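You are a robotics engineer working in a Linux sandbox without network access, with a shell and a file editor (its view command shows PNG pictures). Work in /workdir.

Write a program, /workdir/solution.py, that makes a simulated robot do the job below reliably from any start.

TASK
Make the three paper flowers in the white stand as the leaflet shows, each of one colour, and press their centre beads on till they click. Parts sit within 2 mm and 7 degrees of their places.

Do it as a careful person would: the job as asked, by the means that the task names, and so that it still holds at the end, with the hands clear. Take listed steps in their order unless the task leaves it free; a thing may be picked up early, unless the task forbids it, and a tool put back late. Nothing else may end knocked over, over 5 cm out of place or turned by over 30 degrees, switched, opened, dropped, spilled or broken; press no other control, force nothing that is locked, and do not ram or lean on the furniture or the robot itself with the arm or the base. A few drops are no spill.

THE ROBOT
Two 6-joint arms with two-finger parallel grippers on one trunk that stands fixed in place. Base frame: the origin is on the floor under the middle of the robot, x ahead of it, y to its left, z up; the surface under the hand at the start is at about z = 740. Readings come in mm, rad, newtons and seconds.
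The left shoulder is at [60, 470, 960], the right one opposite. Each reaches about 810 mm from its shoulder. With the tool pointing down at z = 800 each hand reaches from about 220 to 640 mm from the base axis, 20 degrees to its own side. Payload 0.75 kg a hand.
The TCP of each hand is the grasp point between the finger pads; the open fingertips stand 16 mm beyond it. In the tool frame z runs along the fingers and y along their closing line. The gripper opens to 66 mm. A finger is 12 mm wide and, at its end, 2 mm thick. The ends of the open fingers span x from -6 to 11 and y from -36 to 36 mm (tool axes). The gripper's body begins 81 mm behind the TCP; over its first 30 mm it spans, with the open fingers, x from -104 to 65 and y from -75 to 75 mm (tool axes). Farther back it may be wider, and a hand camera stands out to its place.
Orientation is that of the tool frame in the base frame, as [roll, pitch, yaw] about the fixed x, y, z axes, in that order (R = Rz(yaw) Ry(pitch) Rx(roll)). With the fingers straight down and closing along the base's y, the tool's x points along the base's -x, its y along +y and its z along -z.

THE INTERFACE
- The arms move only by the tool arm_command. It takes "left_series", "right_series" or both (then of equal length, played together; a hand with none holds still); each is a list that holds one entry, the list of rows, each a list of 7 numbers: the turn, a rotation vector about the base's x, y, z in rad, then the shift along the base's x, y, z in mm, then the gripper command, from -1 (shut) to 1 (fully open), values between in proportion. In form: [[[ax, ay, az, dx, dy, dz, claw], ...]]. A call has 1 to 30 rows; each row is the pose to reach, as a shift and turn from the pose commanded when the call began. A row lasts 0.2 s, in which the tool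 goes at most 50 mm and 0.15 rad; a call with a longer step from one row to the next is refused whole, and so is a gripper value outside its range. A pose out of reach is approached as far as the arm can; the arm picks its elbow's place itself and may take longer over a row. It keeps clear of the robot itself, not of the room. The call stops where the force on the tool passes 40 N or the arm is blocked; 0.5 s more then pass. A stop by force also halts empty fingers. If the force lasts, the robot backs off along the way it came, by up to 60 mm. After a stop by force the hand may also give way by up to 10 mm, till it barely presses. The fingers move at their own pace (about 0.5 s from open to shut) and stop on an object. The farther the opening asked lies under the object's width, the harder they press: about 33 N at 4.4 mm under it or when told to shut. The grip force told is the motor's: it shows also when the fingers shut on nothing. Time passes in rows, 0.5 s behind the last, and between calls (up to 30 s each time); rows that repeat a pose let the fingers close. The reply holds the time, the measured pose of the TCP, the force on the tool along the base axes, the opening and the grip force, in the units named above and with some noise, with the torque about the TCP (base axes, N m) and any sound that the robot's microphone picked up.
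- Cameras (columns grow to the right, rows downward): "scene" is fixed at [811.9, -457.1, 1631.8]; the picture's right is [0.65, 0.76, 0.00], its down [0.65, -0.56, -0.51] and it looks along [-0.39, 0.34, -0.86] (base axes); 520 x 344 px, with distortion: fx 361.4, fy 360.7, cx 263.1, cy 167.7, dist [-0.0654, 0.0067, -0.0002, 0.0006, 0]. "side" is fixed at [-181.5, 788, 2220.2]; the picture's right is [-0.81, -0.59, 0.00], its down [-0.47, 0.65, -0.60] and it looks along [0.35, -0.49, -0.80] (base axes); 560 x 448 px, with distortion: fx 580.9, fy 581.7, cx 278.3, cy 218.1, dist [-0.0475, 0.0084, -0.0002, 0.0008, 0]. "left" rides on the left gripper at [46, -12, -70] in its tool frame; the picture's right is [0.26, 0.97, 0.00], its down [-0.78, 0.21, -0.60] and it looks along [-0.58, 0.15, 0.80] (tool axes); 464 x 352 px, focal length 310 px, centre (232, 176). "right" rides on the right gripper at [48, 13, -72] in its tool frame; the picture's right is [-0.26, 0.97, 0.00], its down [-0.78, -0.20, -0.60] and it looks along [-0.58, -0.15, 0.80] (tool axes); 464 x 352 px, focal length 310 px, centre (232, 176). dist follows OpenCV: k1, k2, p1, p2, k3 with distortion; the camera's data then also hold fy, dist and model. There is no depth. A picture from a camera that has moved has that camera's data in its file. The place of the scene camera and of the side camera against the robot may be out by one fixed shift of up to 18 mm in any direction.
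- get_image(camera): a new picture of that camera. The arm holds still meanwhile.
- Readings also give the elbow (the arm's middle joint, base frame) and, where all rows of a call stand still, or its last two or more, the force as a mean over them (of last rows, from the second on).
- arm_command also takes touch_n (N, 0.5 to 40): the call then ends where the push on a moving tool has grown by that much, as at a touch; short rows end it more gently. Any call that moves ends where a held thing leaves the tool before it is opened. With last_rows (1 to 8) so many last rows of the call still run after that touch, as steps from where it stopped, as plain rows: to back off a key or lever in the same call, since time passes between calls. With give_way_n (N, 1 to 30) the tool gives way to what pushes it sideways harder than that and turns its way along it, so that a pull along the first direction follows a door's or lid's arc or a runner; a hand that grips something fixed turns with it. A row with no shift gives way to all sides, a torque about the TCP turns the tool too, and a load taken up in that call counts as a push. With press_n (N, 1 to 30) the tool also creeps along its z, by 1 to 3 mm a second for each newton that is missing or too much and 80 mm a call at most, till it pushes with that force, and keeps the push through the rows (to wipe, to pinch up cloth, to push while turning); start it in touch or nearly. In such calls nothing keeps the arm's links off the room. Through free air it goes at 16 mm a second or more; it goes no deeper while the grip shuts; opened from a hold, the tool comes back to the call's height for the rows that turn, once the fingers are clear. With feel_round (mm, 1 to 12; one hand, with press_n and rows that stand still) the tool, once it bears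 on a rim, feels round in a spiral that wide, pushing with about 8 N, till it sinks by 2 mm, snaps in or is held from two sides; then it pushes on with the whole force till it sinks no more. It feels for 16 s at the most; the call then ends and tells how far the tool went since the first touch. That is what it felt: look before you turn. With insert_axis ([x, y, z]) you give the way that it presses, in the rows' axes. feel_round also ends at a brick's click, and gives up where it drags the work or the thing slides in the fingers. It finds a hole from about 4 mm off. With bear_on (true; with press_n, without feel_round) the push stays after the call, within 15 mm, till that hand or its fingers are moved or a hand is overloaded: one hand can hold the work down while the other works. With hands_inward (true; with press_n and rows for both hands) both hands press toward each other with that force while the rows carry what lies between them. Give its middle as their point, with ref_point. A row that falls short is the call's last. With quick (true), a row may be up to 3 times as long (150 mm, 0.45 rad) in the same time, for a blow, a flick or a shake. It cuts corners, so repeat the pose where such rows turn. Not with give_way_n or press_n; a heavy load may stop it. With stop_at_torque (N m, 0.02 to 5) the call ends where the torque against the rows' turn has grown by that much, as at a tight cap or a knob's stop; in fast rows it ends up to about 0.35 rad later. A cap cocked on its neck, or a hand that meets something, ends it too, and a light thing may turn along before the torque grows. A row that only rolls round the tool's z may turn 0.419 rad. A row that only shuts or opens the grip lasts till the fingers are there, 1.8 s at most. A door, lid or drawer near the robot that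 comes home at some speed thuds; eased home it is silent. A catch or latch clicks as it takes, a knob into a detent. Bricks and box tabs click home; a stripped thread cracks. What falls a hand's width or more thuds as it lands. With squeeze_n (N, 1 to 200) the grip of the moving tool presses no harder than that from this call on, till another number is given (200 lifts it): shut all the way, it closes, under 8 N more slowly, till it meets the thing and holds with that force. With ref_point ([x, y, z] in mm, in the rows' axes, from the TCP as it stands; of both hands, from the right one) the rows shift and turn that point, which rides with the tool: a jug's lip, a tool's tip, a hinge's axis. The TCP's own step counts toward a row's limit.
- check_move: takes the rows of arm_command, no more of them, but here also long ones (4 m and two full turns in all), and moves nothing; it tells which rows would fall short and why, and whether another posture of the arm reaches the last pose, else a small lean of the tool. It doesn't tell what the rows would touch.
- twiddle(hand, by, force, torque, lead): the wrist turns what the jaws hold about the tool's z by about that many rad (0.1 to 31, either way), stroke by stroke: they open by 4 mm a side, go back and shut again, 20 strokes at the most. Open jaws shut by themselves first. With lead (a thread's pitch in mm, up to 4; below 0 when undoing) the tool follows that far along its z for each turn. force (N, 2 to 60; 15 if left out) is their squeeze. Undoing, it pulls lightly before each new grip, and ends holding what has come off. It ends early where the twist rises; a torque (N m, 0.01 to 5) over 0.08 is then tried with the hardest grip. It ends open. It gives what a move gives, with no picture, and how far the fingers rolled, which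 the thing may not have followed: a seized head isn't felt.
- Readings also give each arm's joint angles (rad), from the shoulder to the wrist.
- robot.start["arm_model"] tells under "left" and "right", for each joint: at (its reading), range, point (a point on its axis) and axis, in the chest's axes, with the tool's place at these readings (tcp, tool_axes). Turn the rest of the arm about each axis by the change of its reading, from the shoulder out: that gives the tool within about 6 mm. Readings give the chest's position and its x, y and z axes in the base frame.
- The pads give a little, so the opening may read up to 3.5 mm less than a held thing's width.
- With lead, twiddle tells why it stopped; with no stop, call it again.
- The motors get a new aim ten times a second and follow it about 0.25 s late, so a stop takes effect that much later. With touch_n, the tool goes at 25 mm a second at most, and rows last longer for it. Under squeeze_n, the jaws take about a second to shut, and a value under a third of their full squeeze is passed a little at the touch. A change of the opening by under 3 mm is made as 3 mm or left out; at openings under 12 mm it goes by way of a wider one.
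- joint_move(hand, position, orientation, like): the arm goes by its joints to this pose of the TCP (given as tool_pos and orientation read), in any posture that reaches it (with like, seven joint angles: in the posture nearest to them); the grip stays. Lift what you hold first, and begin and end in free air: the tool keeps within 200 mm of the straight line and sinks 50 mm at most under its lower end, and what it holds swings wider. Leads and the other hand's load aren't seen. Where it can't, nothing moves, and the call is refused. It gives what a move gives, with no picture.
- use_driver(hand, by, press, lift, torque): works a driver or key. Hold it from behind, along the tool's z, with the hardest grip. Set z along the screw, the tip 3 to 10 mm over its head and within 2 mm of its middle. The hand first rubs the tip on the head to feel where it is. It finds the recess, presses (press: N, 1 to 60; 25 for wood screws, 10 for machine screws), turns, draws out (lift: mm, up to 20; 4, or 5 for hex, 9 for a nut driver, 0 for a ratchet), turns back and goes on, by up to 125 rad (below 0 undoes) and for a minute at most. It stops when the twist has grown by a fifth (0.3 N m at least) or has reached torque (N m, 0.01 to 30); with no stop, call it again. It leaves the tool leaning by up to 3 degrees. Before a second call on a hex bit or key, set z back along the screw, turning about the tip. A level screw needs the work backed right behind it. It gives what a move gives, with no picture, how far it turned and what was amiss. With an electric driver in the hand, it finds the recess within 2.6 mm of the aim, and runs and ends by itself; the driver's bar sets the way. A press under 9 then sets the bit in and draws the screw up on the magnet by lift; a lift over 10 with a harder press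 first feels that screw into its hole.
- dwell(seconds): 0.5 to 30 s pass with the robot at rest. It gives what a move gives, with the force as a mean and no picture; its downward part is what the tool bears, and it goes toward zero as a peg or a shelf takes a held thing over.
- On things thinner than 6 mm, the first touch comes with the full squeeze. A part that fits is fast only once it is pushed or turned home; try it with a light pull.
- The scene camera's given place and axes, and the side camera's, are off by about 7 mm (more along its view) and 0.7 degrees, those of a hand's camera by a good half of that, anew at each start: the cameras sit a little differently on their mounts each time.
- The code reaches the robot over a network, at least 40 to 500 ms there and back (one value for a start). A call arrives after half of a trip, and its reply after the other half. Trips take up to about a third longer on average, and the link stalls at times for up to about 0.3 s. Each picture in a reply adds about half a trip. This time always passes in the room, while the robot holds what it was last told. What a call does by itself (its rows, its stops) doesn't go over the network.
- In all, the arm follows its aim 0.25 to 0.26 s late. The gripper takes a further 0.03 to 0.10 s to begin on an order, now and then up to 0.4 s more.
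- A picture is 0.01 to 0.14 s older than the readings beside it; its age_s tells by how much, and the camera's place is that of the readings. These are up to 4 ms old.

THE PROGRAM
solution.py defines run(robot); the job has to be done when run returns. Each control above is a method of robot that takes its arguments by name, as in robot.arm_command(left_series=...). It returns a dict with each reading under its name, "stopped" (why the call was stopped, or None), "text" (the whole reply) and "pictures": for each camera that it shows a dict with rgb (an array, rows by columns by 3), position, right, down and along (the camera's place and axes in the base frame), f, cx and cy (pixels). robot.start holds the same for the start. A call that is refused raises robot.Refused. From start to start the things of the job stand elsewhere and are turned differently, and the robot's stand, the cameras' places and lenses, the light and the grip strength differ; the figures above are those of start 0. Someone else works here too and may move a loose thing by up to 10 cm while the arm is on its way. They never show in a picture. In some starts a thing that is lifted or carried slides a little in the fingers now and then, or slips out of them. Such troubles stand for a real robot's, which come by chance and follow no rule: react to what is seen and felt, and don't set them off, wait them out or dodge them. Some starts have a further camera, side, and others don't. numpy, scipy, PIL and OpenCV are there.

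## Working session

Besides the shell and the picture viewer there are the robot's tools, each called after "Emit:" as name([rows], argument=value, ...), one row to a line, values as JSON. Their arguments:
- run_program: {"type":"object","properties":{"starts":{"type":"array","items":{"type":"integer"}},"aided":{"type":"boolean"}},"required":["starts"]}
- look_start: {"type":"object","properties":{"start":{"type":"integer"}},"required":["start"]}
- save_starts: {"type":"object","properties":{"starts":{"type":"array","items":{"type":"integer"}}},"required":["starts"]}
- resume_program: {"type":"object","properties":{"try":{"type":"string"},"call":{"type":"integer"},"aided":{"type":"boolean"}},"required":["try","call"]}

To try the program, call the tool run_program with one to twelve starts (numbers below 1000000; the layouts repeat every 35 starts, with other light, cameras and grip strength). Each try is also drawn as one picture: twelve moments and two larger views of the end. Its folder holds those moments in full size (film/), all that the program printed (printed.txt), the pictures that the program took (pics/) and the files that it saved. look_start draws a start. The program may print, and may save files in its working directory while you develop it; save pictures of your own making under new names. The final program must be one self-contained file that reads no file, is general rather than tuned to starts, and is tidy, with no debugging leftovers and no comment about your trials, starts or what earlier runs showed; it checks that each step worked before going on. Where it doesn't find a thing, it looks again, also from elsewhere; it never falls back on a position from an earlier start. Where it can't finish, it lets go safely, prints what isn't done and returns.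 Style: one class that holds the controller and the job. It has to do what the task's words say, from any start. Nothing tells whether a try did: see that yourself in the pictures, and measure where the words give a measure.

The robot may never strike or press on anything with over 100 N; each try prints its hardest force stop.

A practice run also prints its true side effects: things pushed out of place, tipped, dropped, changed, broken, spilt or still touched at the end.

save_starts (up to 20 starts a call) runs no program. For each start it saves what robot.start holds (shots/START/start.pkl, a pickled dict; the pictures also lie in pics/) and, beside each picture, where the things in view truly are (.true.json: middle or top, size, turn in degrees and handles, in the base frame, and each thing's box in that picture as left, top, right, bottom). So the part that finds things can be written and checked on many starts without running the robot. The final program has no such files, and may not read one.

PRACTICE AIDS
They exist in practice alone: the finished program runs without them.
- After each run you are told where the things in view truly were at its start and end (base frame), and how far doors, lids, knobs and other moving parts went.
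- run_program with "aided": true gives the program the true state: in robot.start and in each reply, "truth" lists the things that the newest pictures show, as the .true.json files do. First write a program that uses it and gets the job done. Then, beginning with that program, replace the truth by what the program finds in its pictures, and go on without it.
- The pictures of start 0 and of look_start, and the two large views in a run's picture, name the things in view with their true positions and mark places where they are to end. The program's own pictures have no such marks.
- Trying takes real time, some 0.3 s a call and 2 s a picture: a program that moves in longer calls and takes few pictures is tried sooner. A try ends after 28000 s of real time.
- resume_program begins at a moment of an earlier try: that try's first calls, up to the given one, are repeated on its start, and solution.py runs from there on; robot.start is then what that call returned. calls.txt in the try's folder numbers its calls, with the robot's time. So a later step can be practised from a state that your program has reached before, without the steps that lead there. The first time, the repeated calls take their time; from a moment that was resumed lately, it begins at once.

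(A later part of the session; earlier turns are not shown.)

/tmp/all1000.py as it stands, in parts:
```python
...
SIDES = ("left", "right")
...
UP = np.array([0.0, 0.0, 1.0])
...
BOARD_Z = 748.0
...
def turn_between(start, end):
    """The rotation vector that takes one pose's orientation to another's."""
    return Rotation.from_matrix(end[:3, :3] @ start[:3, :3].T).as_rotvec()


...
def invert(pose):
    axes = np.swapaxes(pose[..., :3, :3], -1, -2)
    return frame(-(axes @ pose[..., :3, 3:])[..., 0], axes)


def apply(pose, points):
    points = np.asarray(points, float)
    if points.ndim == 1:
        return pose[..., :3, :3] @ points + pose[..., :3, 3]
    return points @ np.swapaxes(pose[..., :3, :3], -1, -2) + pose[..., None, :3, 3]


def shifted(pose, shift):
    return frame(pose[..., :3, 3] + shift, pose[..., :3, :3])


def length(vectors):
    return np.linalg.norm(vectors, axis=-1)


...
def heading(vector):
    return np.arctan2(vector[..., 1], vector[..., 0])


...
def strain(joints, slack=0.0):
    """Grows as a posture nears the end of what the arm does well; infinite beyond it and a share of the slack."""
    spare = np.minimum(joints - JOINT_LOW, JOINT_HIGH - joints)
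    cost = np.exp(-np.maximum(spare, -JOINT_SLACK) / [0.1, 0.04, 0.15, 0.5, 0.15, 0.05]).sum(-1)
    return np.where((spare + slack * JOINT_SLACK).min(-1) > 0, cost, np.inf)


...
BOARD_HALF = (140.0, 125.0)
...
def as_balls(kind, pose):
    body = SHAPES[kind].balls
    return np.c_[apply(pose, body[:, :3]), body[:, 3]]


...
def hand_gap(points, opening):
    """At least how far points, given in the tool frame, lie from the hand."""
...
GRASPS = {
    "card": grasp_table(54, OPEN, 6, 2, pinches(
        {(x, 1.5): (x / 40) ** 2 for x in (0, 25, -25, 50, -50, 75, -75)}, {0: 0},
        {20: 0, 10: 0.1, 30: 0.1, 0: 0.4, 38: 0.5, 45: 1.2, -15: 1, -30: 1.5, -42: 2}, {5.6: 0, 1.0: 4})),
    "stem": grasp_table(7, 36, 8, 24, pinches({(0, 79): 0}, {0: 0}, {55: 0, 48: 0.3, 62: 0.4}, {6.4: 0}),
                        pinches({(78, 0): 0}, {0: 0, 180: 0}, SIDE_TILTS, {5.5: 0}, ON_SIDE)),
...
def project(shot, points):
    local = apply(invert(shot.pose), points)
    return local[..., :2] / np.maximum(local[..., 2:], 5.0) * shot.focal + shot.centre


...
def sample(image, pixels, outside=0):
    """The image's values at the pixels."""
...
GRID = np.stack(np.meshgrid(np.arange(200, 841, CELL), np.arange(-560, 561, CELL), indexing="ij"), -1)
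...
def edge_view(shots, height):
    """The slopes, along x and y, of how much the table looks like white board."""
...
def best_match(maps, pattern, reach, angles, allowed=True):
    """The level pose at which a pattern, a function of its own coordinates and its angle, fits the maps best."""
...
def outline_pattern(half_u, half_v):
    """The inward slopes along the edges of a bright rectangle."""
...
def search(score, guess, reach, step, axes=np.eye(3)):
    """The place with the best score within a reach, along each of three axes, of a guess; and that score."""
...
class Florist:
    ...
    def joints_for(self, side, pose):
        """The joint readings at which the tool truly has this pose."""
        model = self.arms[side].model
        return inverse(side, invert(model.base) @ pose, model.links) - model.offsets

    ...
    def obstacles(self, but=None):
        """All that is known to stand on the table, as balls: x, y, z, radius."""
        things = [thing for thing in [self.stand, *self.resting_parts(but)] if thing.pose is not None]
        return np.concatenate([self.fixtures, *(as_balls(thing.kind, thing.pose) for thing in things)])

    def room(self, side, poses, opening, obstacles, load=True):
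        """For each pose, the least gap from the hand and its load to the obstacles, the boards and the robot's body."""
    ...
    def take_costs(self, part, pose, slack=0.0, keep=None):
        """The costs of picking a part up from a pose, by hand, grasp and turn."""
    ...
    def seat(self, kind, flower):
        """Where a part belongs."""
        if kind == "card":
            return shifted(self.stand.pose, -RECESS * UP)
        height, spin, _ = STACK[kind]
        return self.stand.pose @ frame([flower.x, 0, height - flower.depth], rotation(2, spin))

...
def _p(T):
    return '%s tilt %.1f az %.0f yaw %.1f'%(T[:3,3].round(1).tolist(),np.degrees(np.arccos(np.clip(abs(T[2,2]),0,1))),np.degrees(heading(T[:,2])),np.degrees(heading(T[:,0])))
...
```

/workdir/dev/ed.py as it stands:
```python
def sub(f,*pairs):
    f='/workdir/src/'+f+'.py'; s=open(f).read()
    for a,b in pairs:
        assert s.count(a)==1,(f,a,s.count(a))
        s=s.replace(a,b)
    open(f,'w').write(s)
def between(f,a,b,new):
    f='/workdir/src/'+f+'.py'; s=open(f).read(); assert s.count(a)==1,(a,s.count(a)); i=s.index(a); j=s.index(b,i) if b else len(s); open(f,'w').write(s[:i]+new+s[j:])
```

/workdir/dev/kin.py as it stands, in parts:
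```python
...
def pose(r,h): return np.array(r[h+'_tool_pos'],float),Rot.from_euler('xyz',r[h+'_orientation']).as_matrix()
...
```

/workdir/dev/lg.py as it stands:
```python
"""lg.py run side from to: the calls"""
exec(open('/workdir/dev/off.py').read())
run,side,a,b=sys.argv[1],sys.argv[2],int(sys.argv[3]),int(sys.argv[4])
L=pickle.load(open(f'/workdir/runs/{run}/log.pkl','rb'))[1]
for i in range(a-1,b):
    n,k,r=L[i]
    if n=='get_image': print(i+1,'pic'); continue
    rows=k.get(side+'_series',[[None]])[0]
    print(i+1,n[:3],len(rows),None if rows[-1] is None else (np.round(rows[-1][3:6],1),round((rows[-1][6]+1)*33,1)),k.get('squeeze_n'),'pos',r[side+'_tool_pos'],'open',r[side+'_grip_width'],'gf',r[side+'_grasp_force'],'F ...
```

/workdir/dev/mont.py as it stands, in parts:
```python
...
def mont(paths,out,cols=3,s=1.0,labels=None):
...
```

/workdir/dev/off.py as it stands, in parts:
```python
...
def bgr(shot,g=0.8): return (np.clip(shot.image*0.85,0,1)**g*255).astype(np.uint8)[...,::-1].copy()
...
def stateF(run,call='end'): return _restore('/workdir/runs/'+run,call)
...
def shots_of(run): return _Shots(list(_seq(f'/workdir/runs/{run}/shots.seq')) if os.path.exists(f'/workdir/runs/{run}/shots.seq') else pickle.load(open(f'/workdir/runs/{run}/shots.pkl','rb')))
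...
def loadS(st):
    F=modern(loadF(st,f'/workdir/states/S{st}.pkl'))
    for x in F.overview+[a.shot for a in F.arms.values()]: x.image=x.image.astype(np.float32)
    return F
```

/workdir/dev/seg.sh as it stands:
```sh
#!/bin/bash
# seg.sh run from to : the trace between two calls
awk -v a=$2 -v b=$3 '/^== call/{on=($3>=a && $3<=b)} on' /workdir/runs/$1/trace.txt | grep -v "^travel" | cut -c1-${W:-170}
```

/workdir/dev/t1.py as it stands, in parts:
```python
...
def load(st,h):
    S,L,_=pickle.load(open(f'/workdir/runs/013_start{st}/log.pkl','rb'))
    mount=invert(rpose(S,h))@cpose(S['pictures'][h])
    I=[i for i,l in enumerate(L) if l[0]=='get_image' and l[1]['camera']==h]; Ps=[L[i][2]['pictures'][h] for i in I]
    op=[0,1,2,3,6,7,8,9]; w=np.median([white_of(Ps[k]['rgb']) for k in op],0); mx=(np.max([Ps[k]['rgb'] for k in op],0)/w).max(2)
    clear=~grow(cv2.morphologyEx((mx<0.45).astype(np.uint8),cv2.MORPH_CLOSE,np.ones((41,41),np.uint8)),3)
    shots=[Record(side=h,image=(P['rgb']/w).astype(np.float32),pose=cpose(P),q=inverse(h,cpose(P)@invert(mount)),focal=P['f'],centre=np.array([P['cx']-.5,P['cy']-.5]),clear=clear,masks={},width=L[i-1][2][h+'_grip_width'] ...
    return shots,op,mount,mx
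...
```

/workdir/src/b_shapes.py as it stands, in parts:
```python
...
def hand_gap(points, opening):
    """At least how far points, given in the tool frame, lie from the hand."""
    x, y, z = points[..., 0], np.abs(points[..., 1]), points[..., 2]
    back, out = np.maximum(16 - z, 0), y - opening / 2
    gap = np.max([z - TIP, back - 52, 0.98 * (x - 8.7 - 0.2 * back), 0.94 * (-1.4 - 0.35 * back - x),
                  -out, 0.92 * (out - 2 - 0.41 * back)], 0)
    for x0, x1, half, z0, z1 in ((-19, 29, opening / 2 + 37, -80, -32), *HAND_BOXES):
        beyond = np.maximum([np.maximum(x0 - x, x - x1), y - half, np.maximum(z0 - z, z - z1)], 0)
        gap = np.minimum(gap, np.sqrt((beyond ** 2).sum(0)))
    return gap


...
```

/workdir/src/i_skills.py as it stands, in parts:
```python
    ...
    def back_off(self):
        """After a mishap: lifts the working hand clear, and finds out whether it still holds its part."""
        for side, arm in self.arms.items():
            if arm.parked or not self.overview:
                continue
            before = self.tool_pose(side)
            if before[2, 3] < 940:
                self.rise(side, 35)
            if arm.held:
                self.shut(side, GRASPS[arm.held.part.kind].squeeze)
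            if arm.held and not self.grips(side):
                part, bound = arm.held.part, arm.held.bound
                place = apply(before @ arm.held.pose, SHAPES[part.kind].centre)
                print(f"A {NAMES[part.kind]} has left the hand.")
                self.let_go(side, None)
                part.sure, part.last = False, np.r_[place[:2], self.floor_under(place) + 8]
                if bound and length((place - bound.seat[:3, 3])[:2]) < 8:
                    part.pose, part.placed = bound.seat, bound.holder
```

View /workdir/view/a.png

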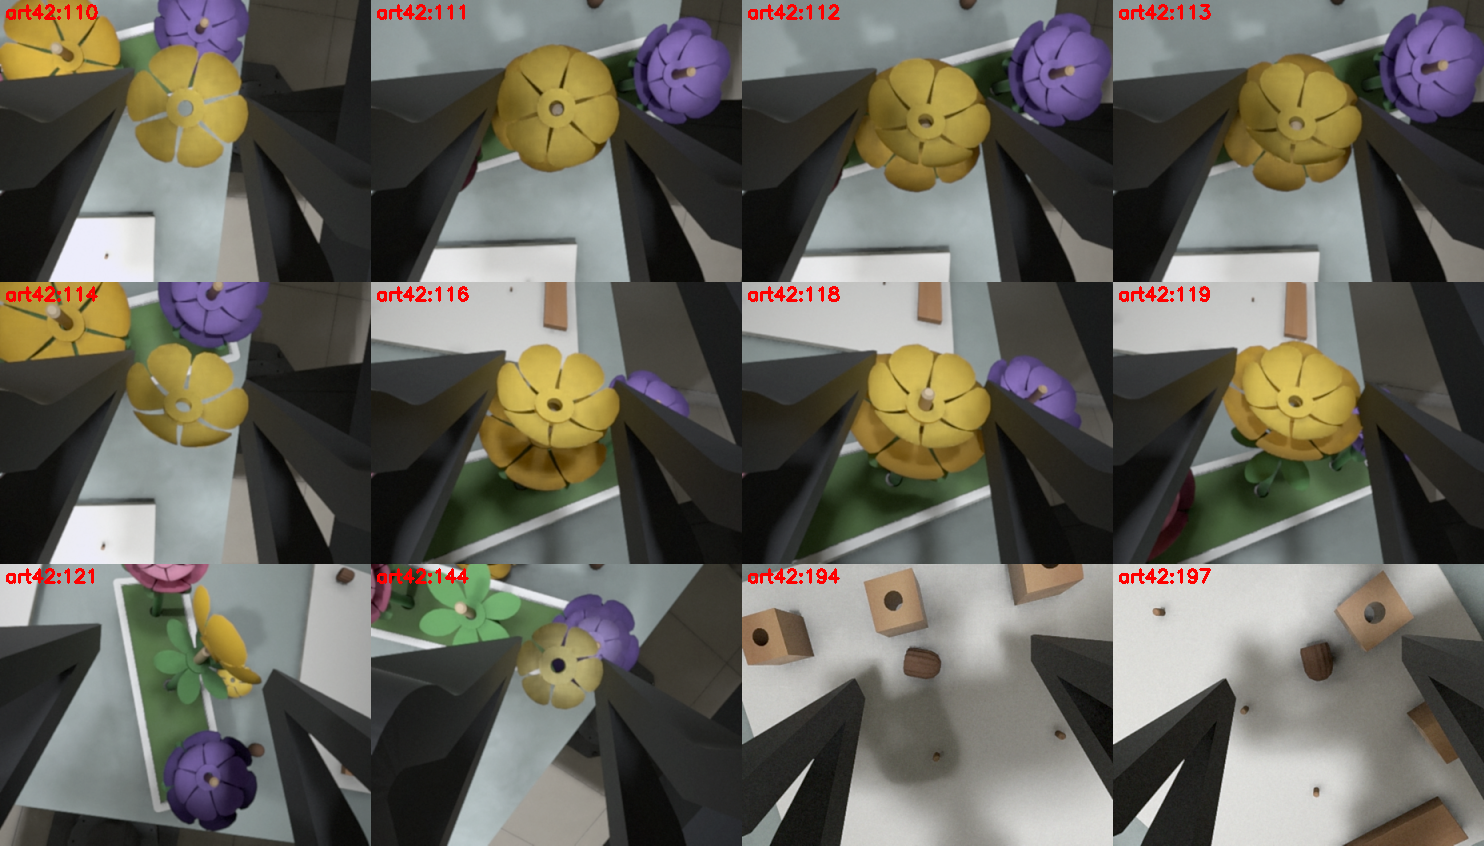

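```bash
cd /workdir; cat > dev/u2.py <<'E'
import re,glob,numpy as np,sys
np.set_printoptions(precision=2,suppress=True,linewidth=200)
R=[]
for f in sorted(sum([glob.glob(f'/workdir/runs/{p}_start*/trace.txt') for p in sys.argv[1:]],[])):
    for seg in open(f).read().split('== call')[1:]:
        h=seg.split('\n')[0].split(); kind=h[3]
        if kind in('card','stem') or 'lowered -2 ' not in seg: continue
        L={float(a):np.array(b.split(),float) for a,b in re.findall(r'lowered (\S+) \[(.*?)\]',seg)}
        t=re.search(r'through (\d+) (\S+) \[(.*?)\]',seg)
        miss='missed the pin' in seg or "isn't on the pin" in seg
        R.append((kind,miss,L,t and (float(t[2]),np.array(t[3].split(),float)),f[14:25],h[0]))
for kinds in (['collar'],['large','middle','small'],['bead']):
    for m in (False,True):
        S=[r for r in R if r[0] in kinds and r[1]==m]
        if not S: continue
        q=lambda v:np.percentile(v,[10,50,75,90,100]) if len(v) else None
        print(kinds[0],'miss' if m else 'ok',len(S),'lat@2',q([np.hypot(*r[2][2][:2]) for r in S]),'lat@0',q([np.hypot(*r[2][0][:2]) for r in S]),'\n     lag@0',q([r[2][0][2] for r in S]),'lag@-2',q([r[2][-2][2] for r in S]),'lag@-4.5',q([r[2][-4.5][2] for r in S if -4.5 in r[2]]))
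        if kinds!=['bead']: print('     evid',q([r[3][0] for r in S if r[3]]),'shift',q([np.hypot(*r[3][1][:2]) for r in S if r[3]]))
for r in R:
    if r[0]=='bead': print(r[4],r[5],r[1],*(r[2].get(k) for k in (2,0,-2,-4.5)))
E
python3 dev/u2.py 031
```

```text
collar ok 36 lat@2 [0.25 0.42 0.5  0.58 1.17] lat@0 [0.24 0.66 0.87 1.15 1.6 ] 
     lag@0 [-1.8   0.6   1.35  1.8   2.3 ] lag@-2 [-1.25  0.3   1.3   1.5   2.7 ] lag@-4.5 [-1.6   0.3   1.12  1.6   2.4 ]
     evid [-0.12  0.55  0.75  0.85  0.96] shift [0.26 0.81 1.11 1.32 1.91]
collar miss 3 lat@2 [0.52 0.58 0.59 0.6  0.6 ] lat@0 [0.02 0.1  0.76 1.16 1.42] 
     lag@0 [0.52 1.   1.6  1.96 2.2 ] lag@-2 [2.12 2.2  3.15 3.72 4.1 ] lag@-4.5 [4.72 4.8  4.85 4.88 4.9 ]
     evid [-1.   -0.98 -0.19  0.28  0.59] shift [1.15 2.15 2.21 2.24 2.27]
large ok 88 lat@2 [0.2  0.4  0.59 0.79 1.56] lat@0 [0.29 0.58 0.78 0.93 2.38] 
     lag@0 [-1.63  0.15  1.2   1.63  2.7 ] lag@-2 [-1.4   0.2   1.1   1.53  3.3 ] lag@-4.5 [-1.36  0.2   0.93  1.53  2.7 ]
     evid [0.19 0.63 0.8  0.92 0.97] shift [0.31 0.73 0.92 1.15 1.68]
large miss 10 lat@2 [0.3  0.54 0.83 1.07 1.12] lat@0 [0.43 0.85 1.07 1.13 1.24] 
     lag@0 [-0.55  1.15  1.93  2.01  2.1 ] lag@-2 [1.68 2.55 2.75 3.25 4.6 ] lag@-4.5 [0.92 3.2  4.7  5.02 5.1 ]
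     evid [0.32 0.7  0.86 0.95 0.95] shift [0.85 1.04 1.23 1.45 2.8 ]
bead ok 21 lat@2 [0.22 0.41 0.45 0.54 0.72] lat@0 [0.22 0.5  0.73 0.8  1.  ] 
     lag@0 [-1.4  0.2  0.7  1.   1.8] lag@-2 [-0.8  0.   0.8  1.1  2.3] lag@-4.5 [-1.5 -0.2  0.6  1.2  1.9]
bead miss 7 lat@2 [0.17 0.5  0.72 0.86 1.  ] lat@0 [0.53 1.27 1.35 1.46 1.56] 
     lag@0 [-0.56  0.8   1.25  1.66  2.2 ] lag@-2 [1.46 2.6  2.7  2.84 2.9 ] lag@-4.5 [3.66 4.2  4.9  5.44 5.5 ]
031_start41 587 False [-0.1 -0.2 -0.8] [0.4 0.2 0.7] [-0.3 -0.1 -2.1] [-0.1  0.5 -0. ]
031_start41 701 False [-0.3 -0.1 -0.9] [-0.1  0.3  1.2] [-0.2  0.3 -0.1] [0.2 1.  1.2]
031_start41 887 False [-0.3 -0.4 -0.1] [-0.6 -0.5 -1.4] [0.5 0.6 1.5] [0.2 0.1 0.2]
031_start42 650 True [ 0.7 -0.3  1.5] [1.3 0.5 0.4] [1.1 0.9 2.6] [2.3 2.4 3.3]
031_start42 669 False [0.4 0.1 0.3] [-0.2 -0.7 -1.4] [0.5 0.1 1.1] [-0.1  0.3 -0.4]
031_start42 818 False [-0.5  0.  -0.2] [-0.3  0.7 -1.1] [-0.4  0.3  0.8] [-2.   0.4  0.1]
031_start42 965 False [ 0.6 -0.4  1.7] [-0.1  1.  -1.8] [1.1 0.4 0.5] [ 1.  -0.2 -1.4]
031_start44 657 False [ 0.1 -0.4  0.9] [0.5 0.5 0.7] [ 0.5 -0.1 -0.8] [ 0.6  0.1 -0.5]
031_start46 820 False [-0.4 -0.   0.6] [0.2 0.9 1.8] [-0.4 -0.3  0.4] [-0.2  0.1  0.6]
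031_start46 1033 True [-0.4  0.3  1. ] [0.9 0.9 1.2] [1.3 1.4 2.6] [2.5 2.1 4.2]
031_start46 1066 False [-0.   0.2  0.3] [-0.6 -0.2 -0.1] [-0.6 -0.5 -1.3] [0.1 0.7 0.2]
031_start47 790 True [-0.2 -0.3  1.2] [ 1.1  0.7 -0. ] [1.3 0.7 2. ] [2.8 1.2 4.4]
031_start47 805 False [0.3 0.5 0.2] [-0.1 -0.2 -1.2] [0.4 0.9 1.1] [-0.6 -1.1 -2.2]
031_start47 886 False [-0.1  0.  -0.5] [ 0.  -0.1  0.7] [-0.5 -0.6 -0. ] [ 0.1 -0.5 -0.2]
031_start47 964 True [-0.6 -0.8 -1.4] [ 1.1 -0.1  0.8] [-0.6 -0.8  1.4] [1.1 0.8 3.9]
031_start47 982 False [-0.  -0.4  0.4] [ 0.3 -0.2  0.7] [ 0.2 -0.4 -0.6] [ 0.  -0.6 -0.4]
031_start48 639 True [ 0.2 -0.2 -0.6] [-0.1 -0.5 -1.4] [ 0.7 -0.1  1.5] [0.4 0.5 4. ]
031_start48 654 False [ 0.2 -0.4 -1.3] [ 0.2 -0.3  0.7] [0.5 0.2 0.3] [0.5 0.5 1.1]
031_start48 743 False [-0.   0.4  0.3] [-0.7  0.2 -1.1] [-0.7  0.2 -0.3] [-0.4  0.3 -0.3]
031_start49 660 False [0.3 0.3 1.1] [-0.1  0.2  0.1] [-0.3 -0.2 -0.2] [0.2 0.4 1.4]
031_start49 726 False [-0.1  0.4  0.9] [-0.1  0.6 -1. ] [0.4 0.2 2.3] [-0.5  0.  -0.7]
031_start49 843 True [ 0.6 -0.3  0.6] [ 1.1 -1.1  2.2] [ 1.9 -1.   2.9] [ 3.7 -1.7  5.5]
031_start49 863 True [0.  0.  0.8] [-0.2 -0.5  1.3] [ 1.6 -2.1  2.8] [ 2.5 -2.7  5.4]
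031_start49 881 False [ 0.4 -0.1  0.4] [0.2 0.3 0.3] [ 0.7 -0.   0.7] [-0.5  0.8 -1.7]
031_start50 743 False [ 0.2 -0.2 -0.1] [ 0.2 -0.1  0.6] [ 0.1 -0.3 -0.5] [0.8 0.5 1.9]
031_start50 833 False [ 0.2 -0.5  0.1] [0.8 0.  1. ] [0.4 0.1 1. ] [ 0.6  0.5 -0.4]
031_start50 947 False [-0.3 -0.2  1. ] [0.  0.5 0.2] [-0.5  0.2 -0.2] [-0.5  0.1  0.6]
031_start51 661 False [0.3 0.3 1.2] [0.1 0.3 0.1] [ 1.7 -1.1 -0.4] [-0.4  0.3 -1.5]
```

```bash
cd /workdir; cat > dev/u3.py <<'E'
exec(open('/workdir/dev/off.py').read())
for st in range(35):
    if not os.path.exists(f'/workdir/states/S{st}.pkl'): continue
    F=loadS(st); out=[]
    loose=[p for p in F.parts if p.kind not in('card','stem') and p.pose is not None]
    bare={id(p):F.take_costs(p,p.pose).min() for p in loose}
    F.parts[0].pose=None
    for p,f in zip(F.parts[1:4],F.flowers): p.pose=F.seat('stem',f)
    F.fixtures=np.r_[F.fixtures,np.concatenate([as_balls(k,F.seat(k,f)) for k in ('collar','large','small') for f in F.flowers])]
    for p in loose:
        c=F.take_costs(p,p.pose).min()
        if c>5 or c>bare[id(p)]+1.5: out.append('%s %s %s bare %.1f dressed %.1f slack %.1f'%(p.colour,p.kind,p.pose[:2,3].round(),bare[id(p)],c,F.take_costs(p,p.pose,1.0).min()))
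    print(st,*out,sep=' | ')
E
python3 dev/u3.py; grep -n "^== call\|Trouble\|^A " runs/031_start48/trace.txt | cut -d: -f2- | cut -c1-60 | sed -n '38,62p' | paste -sd'|' | sed 's/== call//g'
```

```text
0
2
3 | brown bead [ 618. -125.] bare inf dressed inf slack inf
4 | brown bead [ 421. -107.] bare inf dressed inf slack inf
5
6
7
8
9 | green collar [ 759. -302.] bare 5.6 dressed 5.1 slack 5.1
10
11
12
13 | yellow middle [581.  11.] bare inf dressed inf slack 8.0
14
15
16 | brown bead [645. -38.] bare inf dressed inf slack inf
17
18
19
22
23 | brown bead [ 325. -111.] bare inf dressed inf slack 0.1
24
25
26
27
28 | brown bead [386. -64.] bare inf dressed inf slack inf
29 | brown bead [ 469. -183.] bare 0.1 dressed 1.8 slack 1.8
30 | green collar [ 759. -299.] bare 5.4 dressed 5.4 slack 5.4
31
32
33 | brown bead [ 494. -104.] bare inf dressed inf slack 0.5 | brown bead [571.  -3.] bare inf dressed inf slack inf
34
 445 t 807 middle purple| 446 t 807 middle yellow|Trouble: the fingers don't get round the middle cup.| 455 t 845 middle yellow| 457 t 847 middle yellow|Trouble: no grasp is found for a yellow middle cup.| 458 t 868 middle yellow| 460 t 869 middle yellow|Trouble: no grasp is found for a yellow middle cup.| 461 t 893 middle yellow| 463 t 895 middle yellow|Trouble: there is no way to push the middle cup free.| 464 t 898 middle yellow| 466 t 900 middle yellow|Trouble: no grasp is found for a yellow middle cup.| 467 t 920 middle yellow| 469 t 922 middle yellow|Trouble: no grasp is found for a yellow middle cup.| 470 t 946 middle yellow| 472 t 948 middle yellow|Trouble: no grasp is found for a yellow middle cup.| 473 t 971 middle yellow| 475 t 973 middle yellow|Trouble: there is no way to push the middle cup free.| 476 t 977 middle yellow
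```

```bash
cd /workdir; W=170 dev/seg.sh 031_start48 446 455; python3 dev/lg.py 031_start48 left 447 455 | cut -c1-170; cat > dev/u4.py <<'E'
exec(open('/workdir/dev/off.py').read())
F=stateF('031_start48',446); print('easel',_p(F.easel),'stand',_p(F.stand.pose))
p=[p for p in F.parts if p.kind=='middle' and p.colour=='yellow'][0]; print(_p(p.pose), apply(invert(F.easel),p.pose[:3,3]))
T=GRASPS['middle']; tools=p.pose@T.symmetry@T.poses[~T.fallen,None]
for side in SIDES:
    s=sum(strain(F.joints_for(side,shifted(tools,u*UP)),0) for u in (0,40)); ok=np.isfinite(s); print(side,ok.sum())
    if ok.any():
        ea=F.fixtures; rest=F.obstacles(but=p)[len(ea):]
        g1=F.room(side,tools[ok],57,ea,load=False); g2=F.room(side,tools[ok],57,rest,load=False)
        for k in np.argsort(-np.minimum(g1,g2))[:6]: print('  ',_p(tools[ok][k]),s[ok][k].round(1),g1[k].round(1),g2[k].round(1))
S=shots_of('031_start48'); ids=[i for i in range(len(S)) if 446<S.S[i].call<460]; print(ids)
mont([bgr(S[i]) for i in ids[:4]],'view/a.png',2,1,[str(i) for i in ids[:4]])
E
python3 dev/u4.py
```

```text
== call 446 t 807 middle yellow
plan middle left cost 18.7 take 11.3 grasp 72 relay
   pic 109 call 449 left pick
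check middle [579.4, 10.7, 740.0] tilt 0.0 az 0 yaw 26.4 -> [577.8, 10.2, 740.0] tilt 0.0 az 0 yaw 25.6 0.022
Trouble: the fingers don't get round the middle cup.
== call 455 t 845 middle yellow
   pic 110 call 457 left views_of
loose yellow [576.   6.] 745.0 middle 0.009 [577.6, 9.7, 741.1] tilt 2.7 az 68 yaw 25.4
447 arm 1 None None pos [294.4, 450.1, 1079.0] open 55.2 gf 0.0 F [1.1, -0.1, 0.6]
448 arm 18 (array([ 285.5, -447.8, -263.6]), 50.3) None pos [579.7, 9.1, 810.3] open 51.2 gf 0.0 F [-7.2, 6.4, 4.2]
449 pic
450 arm 4 (array([  1.3,   1.9, -31.3]), 50.3) None pos [589.4, 4.0, 807.2] open 51.2 gf 0.1 F [-2.1, 3.2, 16.5]
451 arm 4 (array([-6.2, -0.1, -7.4]), 50.3) None pos [588.8, 3.3, 807.4] open 51.2 gf 0.1 F [6.0, -2.7, 18.2]
452 arm 10 (array([  3. ,   0.7, -11.9]), 50.3) None pos [590.9, 0.4, 807.2] open 51.2 gf 0.1 F [-6.8, 8.1, 23.0]
453 arm 10 (array([ 0.9,  1.9, -1.9]), 50.3) None pos [590.9, 0.5, 807.3] open 51.2 gf 0.0 F [-5.3, 5.8, 24.8]
454 arm 10 (array([-3.8, -2.4,  1.7]), 50.3) None pos [590.7, 1.4, 807.7] open 51.2 gf 0.1 F [1.4, 0.5, 22.2]
455 arm 8 (array([15.6, -8. , 99.7]), 50.3) None pos [586.6, 3.6, 829.6] open 51.2 gf 0.0 F [0.8, -0.6, -3.2]
easel [722.0, -88.0, 0.0] tilt 0.0 az 0 yaw 6.3 stand [474.4, -72.8, 787.0] tilt 0.0 az 0 yaw 90.2
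[579.4, 10.7, 740.0] tilt 0.0 az 0 yaw 26.4 [-130.91  113.76  740.  ]
left 59
   [575.0, 15.7, 759.7] tilt 30.0 az -49 yaw -48.6 2.9 29.5 -3.8
   [573.5, 17.4, 762.7] tilt 30.0 az -49 yaw -48.6 2.4 32.4 -3.8
   [576.4, 16.8, 759.1] tilt 34.0 az -64 yaw -63.6 1.8 21.9 -4.5
   [575.2, 19.1, 762.1] tilt 34.0 az -64 yaw -63.6 1.3 25.1 -4.5
   [576.6, 16.4, 757.5] tilt 43.0 az -64 yaw -63.6 0.9 1.6 -4.5
   [575.3, 19.0, 760.5] tilt 43.0 az -64 yaw -63.6 0.9 4.6 -4.5
right 29
   [575.6, 5.1, 758.4] tilt 38.0 az 56 yaw 56.4 1.8 14.5 -7.0
   [574.1, 2.7, 761.4] tilt 38.0 az 56 yaw 56.4 1.3 17.5 -7.0
   [575.9, 5.4, 757.5] tilt 43.0 az 56 yaw 56.4 1.3 1.6 -7.0
   [574.2, 3.0, 760.5] tilt 43.0 az 56 yaw 56.4 1.1 4.6 -7.0
   [577.5, 7.9, 762.2] tilt 45.0 az 56 yaw -123.6 1.4 8.6 -7.0
   [576.3, 6.1, 765.2] tilt 45.0 az 56 yaw -123.6 1.3 11.6 -7.0
[109, 110]
```

View /workdir/view/a.png

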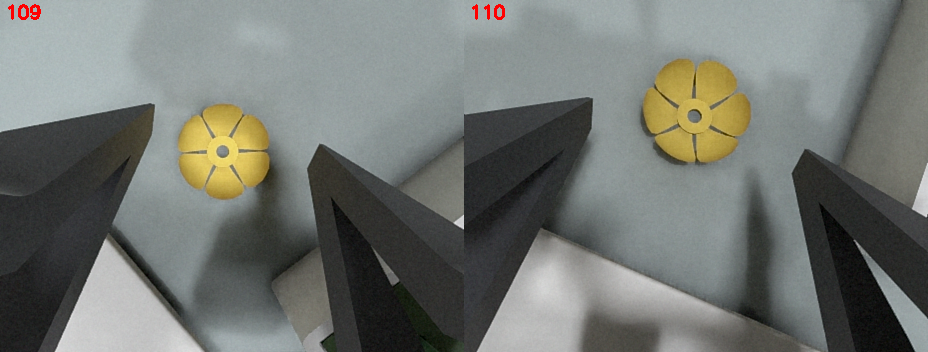

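```bash
cd /workdir; python3 - <<'E'
exec(open('/workdir/dev/ed.py').read())
sub('b_shapes',("""        beyond = np.maximum([np.maximum(x0 - x, x - x1), y - half, np.maximum(z0 - z, z - z1)], 0)
        gap = np.minimum(gap, np.sqrt((beyond ** 2).sum(0)))
""","""        beyond = np.array([np.maximum(x0 - x, x - x1), y - half, np.maximum(z0 - z, z - z1)])
        gap = np.minimum(gap, np.sqrt((np.maximum(beyond, 0) ** 2).sum(0)) + np.minimum(beyond.max(0), 0))
"""))
E
cat > dev/u4.py <<'E'
exec(open('/workdir/dev/off.py').read())
for F in (loadS(13),stateF('031_start48',[c for c in pickle.load(open('/workdir/runs/031_start48/marks.pkl','rb')) if c!='end'][0]),stateF('031_start48',446)):
  p=[p for p in F.parts if p.kind=='middle' and p.colour=='yellow'][0]; print(_p(p.pose),p.pose[2,2], F.take_costs(p,p.pose).min(), F.take_costs(p,p.pose,1.0).min())
  T=GRASPS['middle']; tools=p.pose@T.symmetry@T.poses[~T.fallen,None]
  for side in SIDES:
    s=sum(strain(F.joints_for(side,shifted(tools,u*UP)),0) for u in (0,40)); ok=np.isfinite(s); print(side,ok.sum())
    if ok.any():
        ea=F.fixtures; rest=F.obstacles(but=p)[len(ea):]
        g1=F.room(side,tools[ok],57,ea,load=False); g2=F.room(side,tools[ok],57,rest,load=False)
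        for k in np.argsort(-np.minimum(g1,g2))[:3]:
            g=hand_gap(apply(invert(tools[ok][k]),rest[:,:3]),57)-rest[:,3]; j=np.argmin(g)
            print('  ',_p(tools[ok][k]),s[ok][k].round(1),g1[k].round(1),g2[k].round(1),rest[j].round(),apply(invert(tools[ok][k]),rest[j,:3]).round())
E
python3 dev/u4.py
```

```text
[581.2, 10.9, 740.0] tilt 0.0 az 0 yaw 27.0 1.0 inf 4.5313027402501875
left 59
   [575.6, 14.5, 759.7] tilt 30.0 az -33 yaw -33.0 2.5 29.9 -2.1 [508. -19. 783.   4.] [-21.  65. -39.]
   [573.8, 15.7, 762.7] tilt 30.0 az -33 yaw -33.0 1.9 32.9 -2.5 [508. -19. 783.   4.] [-21.  65. -36.]
   [572.3, 13.8, 762.1] tilt 34.0 az -18 yaw -18.0 1.5 27.8 -2.5 [448.  29. 783.   4.] [-90.  24. -86.]
right 30
   [577.7, 7.7, 766.1] tilt 36.0 az 42 yaw -138.0 1.7 26.7 -8.9 [508. -44. 783.   4.] [ 60.   8. -64.]
   [578.7, 7.0, 763.1] tilt 40.0 az 57 yaw -123.0 1.4 17.4 -13.3 [508. -52. 783.   4.] [ 54.  27. -72.]
   [578.7, 3.1, 759.0] tilt 50.0 az 72 yaw 72.0 1.9 -13.7 -13.7 [ 508. -149.  771.    4.] [ -98.  -20. -135.]
[579.4, 10.7, 740.0] tilt 0.0 az 0 yaw 26.4 1.0 inf 4.167111405138838
left 59
   [573.9, 14.4, 759.7] tilt 30.0 az -34 yaw -33.6 2.6 29.9 -0.5 [504. -21. 783.   4.] [-22.  69. -39.]
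   [572.0, 15.6, 762.7] tilt 30.0 az -34 yaw -33.6 2.1 32.9 -0.8 [504. -21. 783.   4.] [-21.  69. -36.]
   [573.7, 14.5, 759.1] tilt 34.0 az -34 yaw -33.6 1.2 22.9 -1.5 [504. -13. 783.   4.] [-22.  62. -44.]
right 29
   [575.9, 7.6, 766.1] tilt 36.0 az 41 yaw -138.6 1.8 26.7 -10.3 [504. -46. 783.   4.] [ 62.   8. -66.]
   [576.8, 6.9, 763.1] tilt 40.0 az 56 yaw -123.6 1.4 17.4 -13.4 [504. -54. 783.   4.] [ 57.  27. -74.]
   [576.8, 2.9, 759.0] tilt 50.0 az 71 yaw 71.4 1.8 -13.7 -13.7 [ 504. -151.  771.    4.] [ -99.  -20. -137.]
[579.4, 10.7, 740.0] tilt 0.0 az 0 yaw 26.4 1.0 inf inf
left 59
   [576.4, 16.8, 758.4] tilt 38.0 az -64 yaw -63.6 1.0 13.5 -6.7 [504.  20. 783.   4.] [-13.  63. -41.]
   [575.1, 19.3, 761.4] tilt 38.0 az -64 yaw -63.6 0.8 16.7 -6.7 [504.  20. 783.   4.] [-12.  63. -37.]
   [576.4, 16.8, 759.1] tilt 34.0 az -64 yaw -63.6 1.8 21.9 -6.7 [504.  20. 783.   4.] [-16.  63. -39.]
right 29
   [576.8, 2.9, 759.0] tilt 50.0 az 71 yaw 71.4 1.8 -13.7 -25.4 [ 501. -140.  867.    2.] [ -20.  -27. -192.]
   [572.1, 7.1, 760.9] tilt 60.0 az 26 yaw -153.6 3.0 -16.0 -25.5 [474. -73. 817.   4.] [  13.  -28. -135.]
   [576.8, 3.0, 760.9] tilt 60.0 az 71 yaw -108.6 1.9 -16.0 -27.8 [ 499. -151.  867.    2.] [  -6.   24. -201.]
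```

```bash
cd /workdir; grep -n "^== call\|Trouble\|^A " runs/031_start40/trace.txt | cut -d: -f2- | cut -c1-60 | paste -sd'|' | sed 's/== call//g' | cut -c1-1900; echo; c=$(grep -B400 -m1 "isn't seen" runs/031_start40/trace.txt | grep "^== call" | tail -1 | awk '{print $3}'); W=200 dev/seg.sh 031_start40 $c $c | head -40; grep -i -A25 "side effects\|truly" runs/031_start40/printed.txt | head -30
```

```text
 46 t 68 card None| 56 t 117 card None| 71 t 147 card None| 73 t 149 stem pink| 81 t 164 stem pink| 100 t 193 stem pink| 101 t 193 stem purple| 110 t 212 stem purple| 127 t 239 stem purple| 128 t 239 stem yellow| 139 t 265 stem yellow| 165 t 325 stem yellow| 166 t 325 collar pink| 177 t 350 collar pink| 197 t 379 collar pink| 198 t 379 collar purple| 206 t 395 collar purple| 231 t 447 collar purple| 232 t 447 collar yellow| 243 t 462 collar yellow| 268 t 498 collar yellow| 269 t 498 large pink| 279 t 517 large pink| 299 t 546 large pink| 300 t 546 large purple| 308 t 558 large purple| 337 t 617 large purple| 338 t 617 large yellow|Trouble: the large cup isn't where it was.| 343 t 632 large yellow|Trouble: a yellow large cup isn't seen.| 417 t 892 large yellow| 451 t 978 large yellow| 530 t 1292 large yellow| 611 t 1587 large yellow| 688 t 1850 large yellow

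== call 343 t 632 large yellow
   pic 87 call 345 left views_of
   pic 88 call 347 left views_of
   pic 89 call 350 left views_of
   pic 90 call 353 left views_of
loose yellow [798. 210.] 745.0 large 0.015 [792.5, 212.3, 740.8] tilt 0.8 az 93 yaw -0.7
patches [(0.92, [798.0, 210.0, 755.0])]
implausible lead left [ -5.  20. -13.   2.   9.   0.] [[-4.  6.  7. -2. -7. -4.]
 [ 4. 32. 25.  2. -3.  5.]]
implausible lead left [  6.  27. -11.  -1.   9.  -1.] [[-4.  6.  7. -2. -6. -4.]
 [ 4. 34. 25.  2. -3.  5.]]
loose yellow [784. 208.] 745.0 large 0.01 [792.8, 212.6, 739.6] tilt 1.1 az -149 yaw 0.5
patches [(0.94, [784.0, 208.0, 755.0]), (0.32, [342.0, -462.0, 755.0]), (0.13, [478.0, -32.0, 887.0])]
   pic 101 call 379 right views_of
   pic 102 call 381 right views_of
loose yellow [ 416. -530.] 745.0 large 0.392 [408.5, -525.8, 745.5] tilt 30.0 az -92 yaw -116.6
loose yellow [ 396. -534.] 745.0 large 0.393 [408.4, -525.6, 745.9] tilt 30.6 az -92 yaw -117.0
loose yellow [ 424. -478.] 745.0 large 0.213 [406.2, -526.7, 743.5] tilt 19.2 az -81 yaw -69.9
loose yellow [ 404. -514.] 745.0 large 0.394 [408.2, -525.2, 746.8] tilt 30.2 az -93 yaw -118.3
patches [(0.71, [416.0, -530.0, 755.0]), (0.51, [424.0, -478.0, 755.0])]
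   pic 103 call 383 right views_of
loose yellow [ 420. -532.] 745.0 large 0.638 [392.3, -525.9, 773.2] tilt 70.3 az -130 yaw -77.8
loose yellow [ 400. -536.] 745.0 large 0.638 [404.4, -531.5, 741.9] tilt 22.7 az -76 yaw 17.1
loose yellow [ 434. -474.] 745.0 None 9.0 None
loose yellow [ 380. -542.] 745.0 large 0.685 [402.4, -527.8, 741.7] tilt 31.7 az -58 yaw -34.4
loose yellow [ 344. -534.] 745.0 large 0.467 [355.0, -529.4, 750.9] tilt 43.6 az -88 yaw -92.8
loose yellow [ 448. -532.] 745.0 large 0.559 [445.0, -522.8, 742.8] tilt 47.9 az -86 yaw -8.0
loose yellow [ 496. -530.] 745.0 large 0.642 [493.5, -537.8, 760.9] tilt 87.8 az 85 yaw 171.8
loose yellow [ 468. -530.] 745.0 large 0.552 [458.4, -524.5, 742.7] tilt 54.1 az -80 yaw 24.3
patches [(0.4, [344.0, -534.0, 755.0]), (0.39, [448.0, -532.0, 755.0])]
   pic 114 call 406 right views_of
   pic 115 call 408 right views_of
loose yellow [ 416. -530.] 745.0 None 9.0 None
loose yellow [ 436. -530.] 745.0 large 0.282 [409.8, -536.4, 754.3] tilt 73.4 az 90 yaw 160.0
loose yellow [ 396. -528.] 745.0 None 9.0 None
loose yellow [ 376. -522.] 745.0 large 0.369 [411.2, -536.8, 749.3] tilt 71.7 az 89 yaw 143.7
patches [(0.61, [416.0, -530.0, 755.0])]
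   pic 116 call 410 right views_of
loose yellow [ 388. -526.] 745.0 None 9.0 None
loose yellow [ 416. -530.] 745.0 None 9.0 None
```

View /workdir/runs/031_start40/film.png

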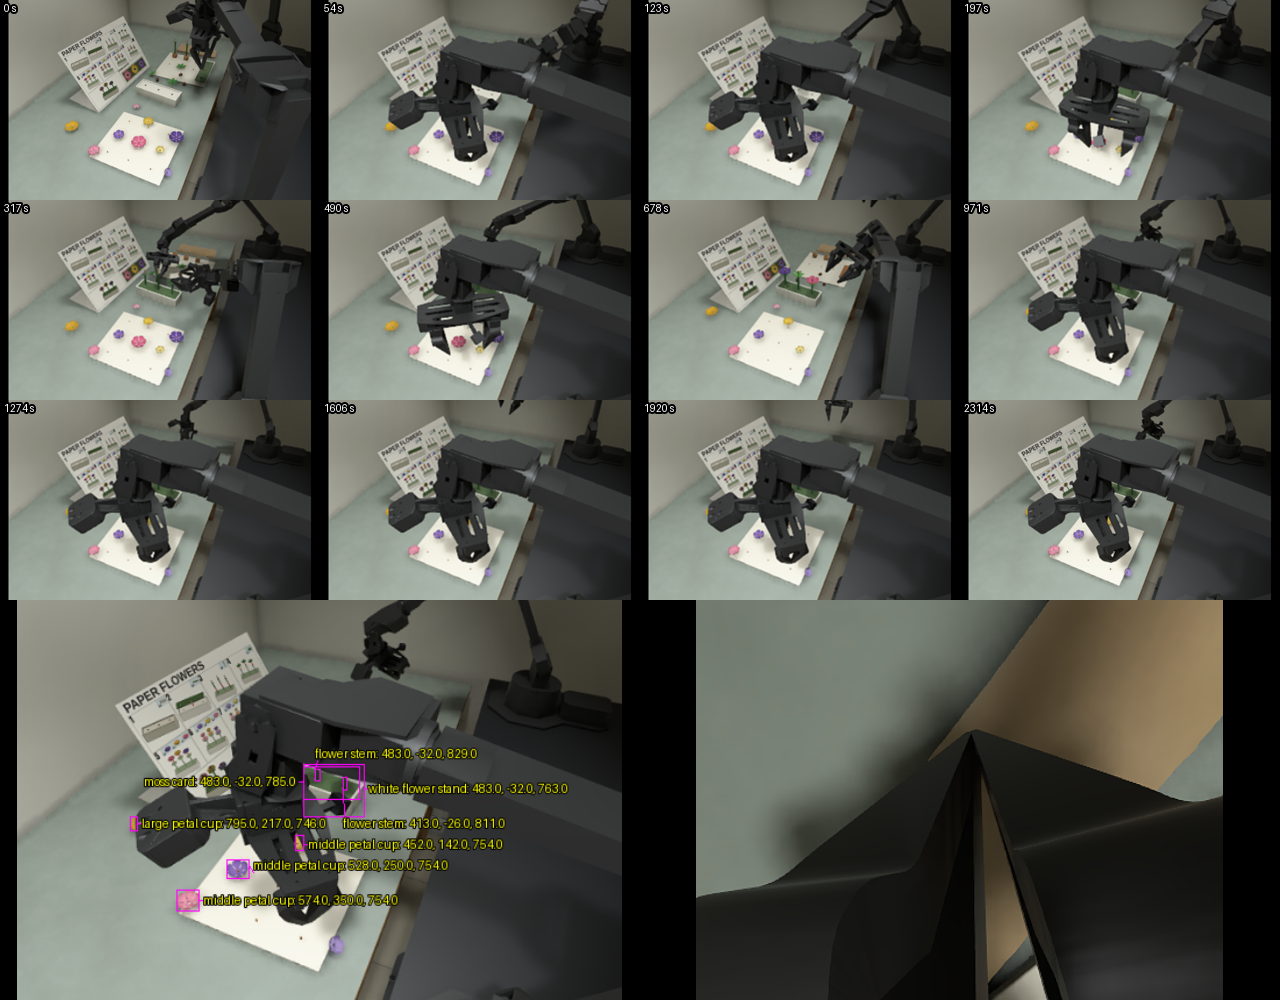

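```bash
cd /workdir; cat > dev/u5.py <<'E'
exec(open('/workdir/dev/off.py').read())
import re
def find_board(shots,old):
    slopes=edge_view(shots,BOARD_Z); a=heading(old[:,0])
    new=best_match(slopes,outline_pattern(*BOARD_HALF),190,a+np.radians(np.arange(-45,46,3)),length(GRID-old[:2,3])<130)
    same=best_match(slopes,outline_pattern(*BOARD_HALF),190,a+np.radians([-1,0,1]),length(GRID-old[:2,3])<5)
    return new,same
for run in ('031_start46','031_start41','031_start42','031_start49','031_start50','031_start40','031_start47'):
    T=open(f'/workdir/runs/{run}/trace.txt').read().split('== call')[1:]; S=shots_of(run); n=0
    for a,b in zip(T,T[1:]):
        ids=[int(x) for x in re.findall(r'pic (\d+) call \d+ \w+ views_of',b)]
        if "isn't where it was" in a or 'left the hand' in a:
            F=stateF(run,int(b.split()[0]))
            ids=[i for i in ids if S.S[i].pose[2,3]>930][:3]
            if len(ids)<2: continue
            t=time.time()
            for old in F.boards:
                (s1,p1),(s0,p0)=find_board([S[i] for i in ids],old)
                print(run,b.split('\n')[0],len(ids),'same %.2f new %.2f'%(s0,s1),(p1-old)[:2,3].round(),np.degrees(turn_between(old,p1)[2]).round(1),round(time.time()-t,1))
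            n+=1
            if n>=3: break
out=[]
for st in (0,3,7,11,14,22,28,33):
    F=loadS(st); T=shifted(F.boards[1],BOARD_Z*UP)
    xs=np.arange(-170,170,1.); ys=np.arange(-270,160,1.); P=apply(T,np.dstack([*np.meshgrid(xs,ys),np.full((len(ys),len(xs)),4.)]))
    ims=[]
    for s in F.overview:
        px=project(s,P).astype(np.float32); im=cv2.remap(bgr(s).astype(np.float32),px[...,0],px[...,1],cv2.INTER_LINEAR); im[~(sample(s.clear,px)>0)]=np.nan; ims.append(im)
    out.append(np.nan_to_num(np.nanmedian(ims,0)).astype(np.uint8))
mont(out,'view/a.png',4,1,[str(i) for i in range(8)])
E
python3 dev/u5.py 2>&1 | grep -v -i warn
```

```text
  out.append(np.nan_to_num(np.nanmedian(ims,0)).astype(np.uint8))
031_start46  255 t 484 collar yellow 3 same 0.19 new 0.19 [ 2. -2.] 0.0 1.9
031_start46  255 t 484 collar yellow 3 same 0.07 new 0.10 [-66.  84.] 7.8 3.8
031_start46  397 t 719 middle pink 3 same 0.00 new 0.24 [ -38. -104.] 13.2 1.6
031_start46  397 t 719 middle pink 3 same 0.00 new 0.00 [-50. -60.] 12.0 3.3
031_start46  609 t 1154 small purple 3 same 0.01 new 0.35 [ -38. -104.] 14.4 1.6
031_start46  609 t 1154 small purple 3 same 0.00 new 0.00 [-42. -62.] 13.8 3.3
031_start42  778 t 1261 bead purple 3 same 0.06 new 0.17 [-116.  -56.] 19.8 1.6
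031_start42  778 t 1261 bead purple 3 same 0.45 new 0.45 [0. 0.] 0.0 3.3
031_start42  1243 t 2186 collar yellow 3 same 0.50 new 0.50 [-4.  2.] 0.6 1.7
031_start42  1243 t 2186 collar yellow 3 same 0.14 new 0.26 [10.  2.] 0.0 3.3
031_start49  58 t 129 card None 3 same 0.00 new 0.00 [-92. -90.] 41.4 1.6
031_start49  58 t 129 card None 3 same 0.28 new 0.29 [58.  0.] -0.6 3.3
031_start49  595 t 1147 small yellow 3 same 0.52 new 0.52 [0. 0.] 0.0 1.6
031_start49  595 t 1147 small yellow 3 same 0.09 new 0.16 [ 8. 68.] -24.6 3.3
031_start40  343 t 632 large yellow 3 same 0.16 new 0.16 [-2. -2.] 0.0 1.4
031_start40  343 t 632 large yellow 3 same 0.00 new 0.01 [ 62. 114.] 8.4 2.7
031_start47  105 t 206 stem pink 3 same 0.23 new 0.23 [0. 0.] 0.0 1.2
031_start47  105 t 206 stem pink 3 same 0.27 new 0.27 [-2.  0.] -0.6 3.3
```

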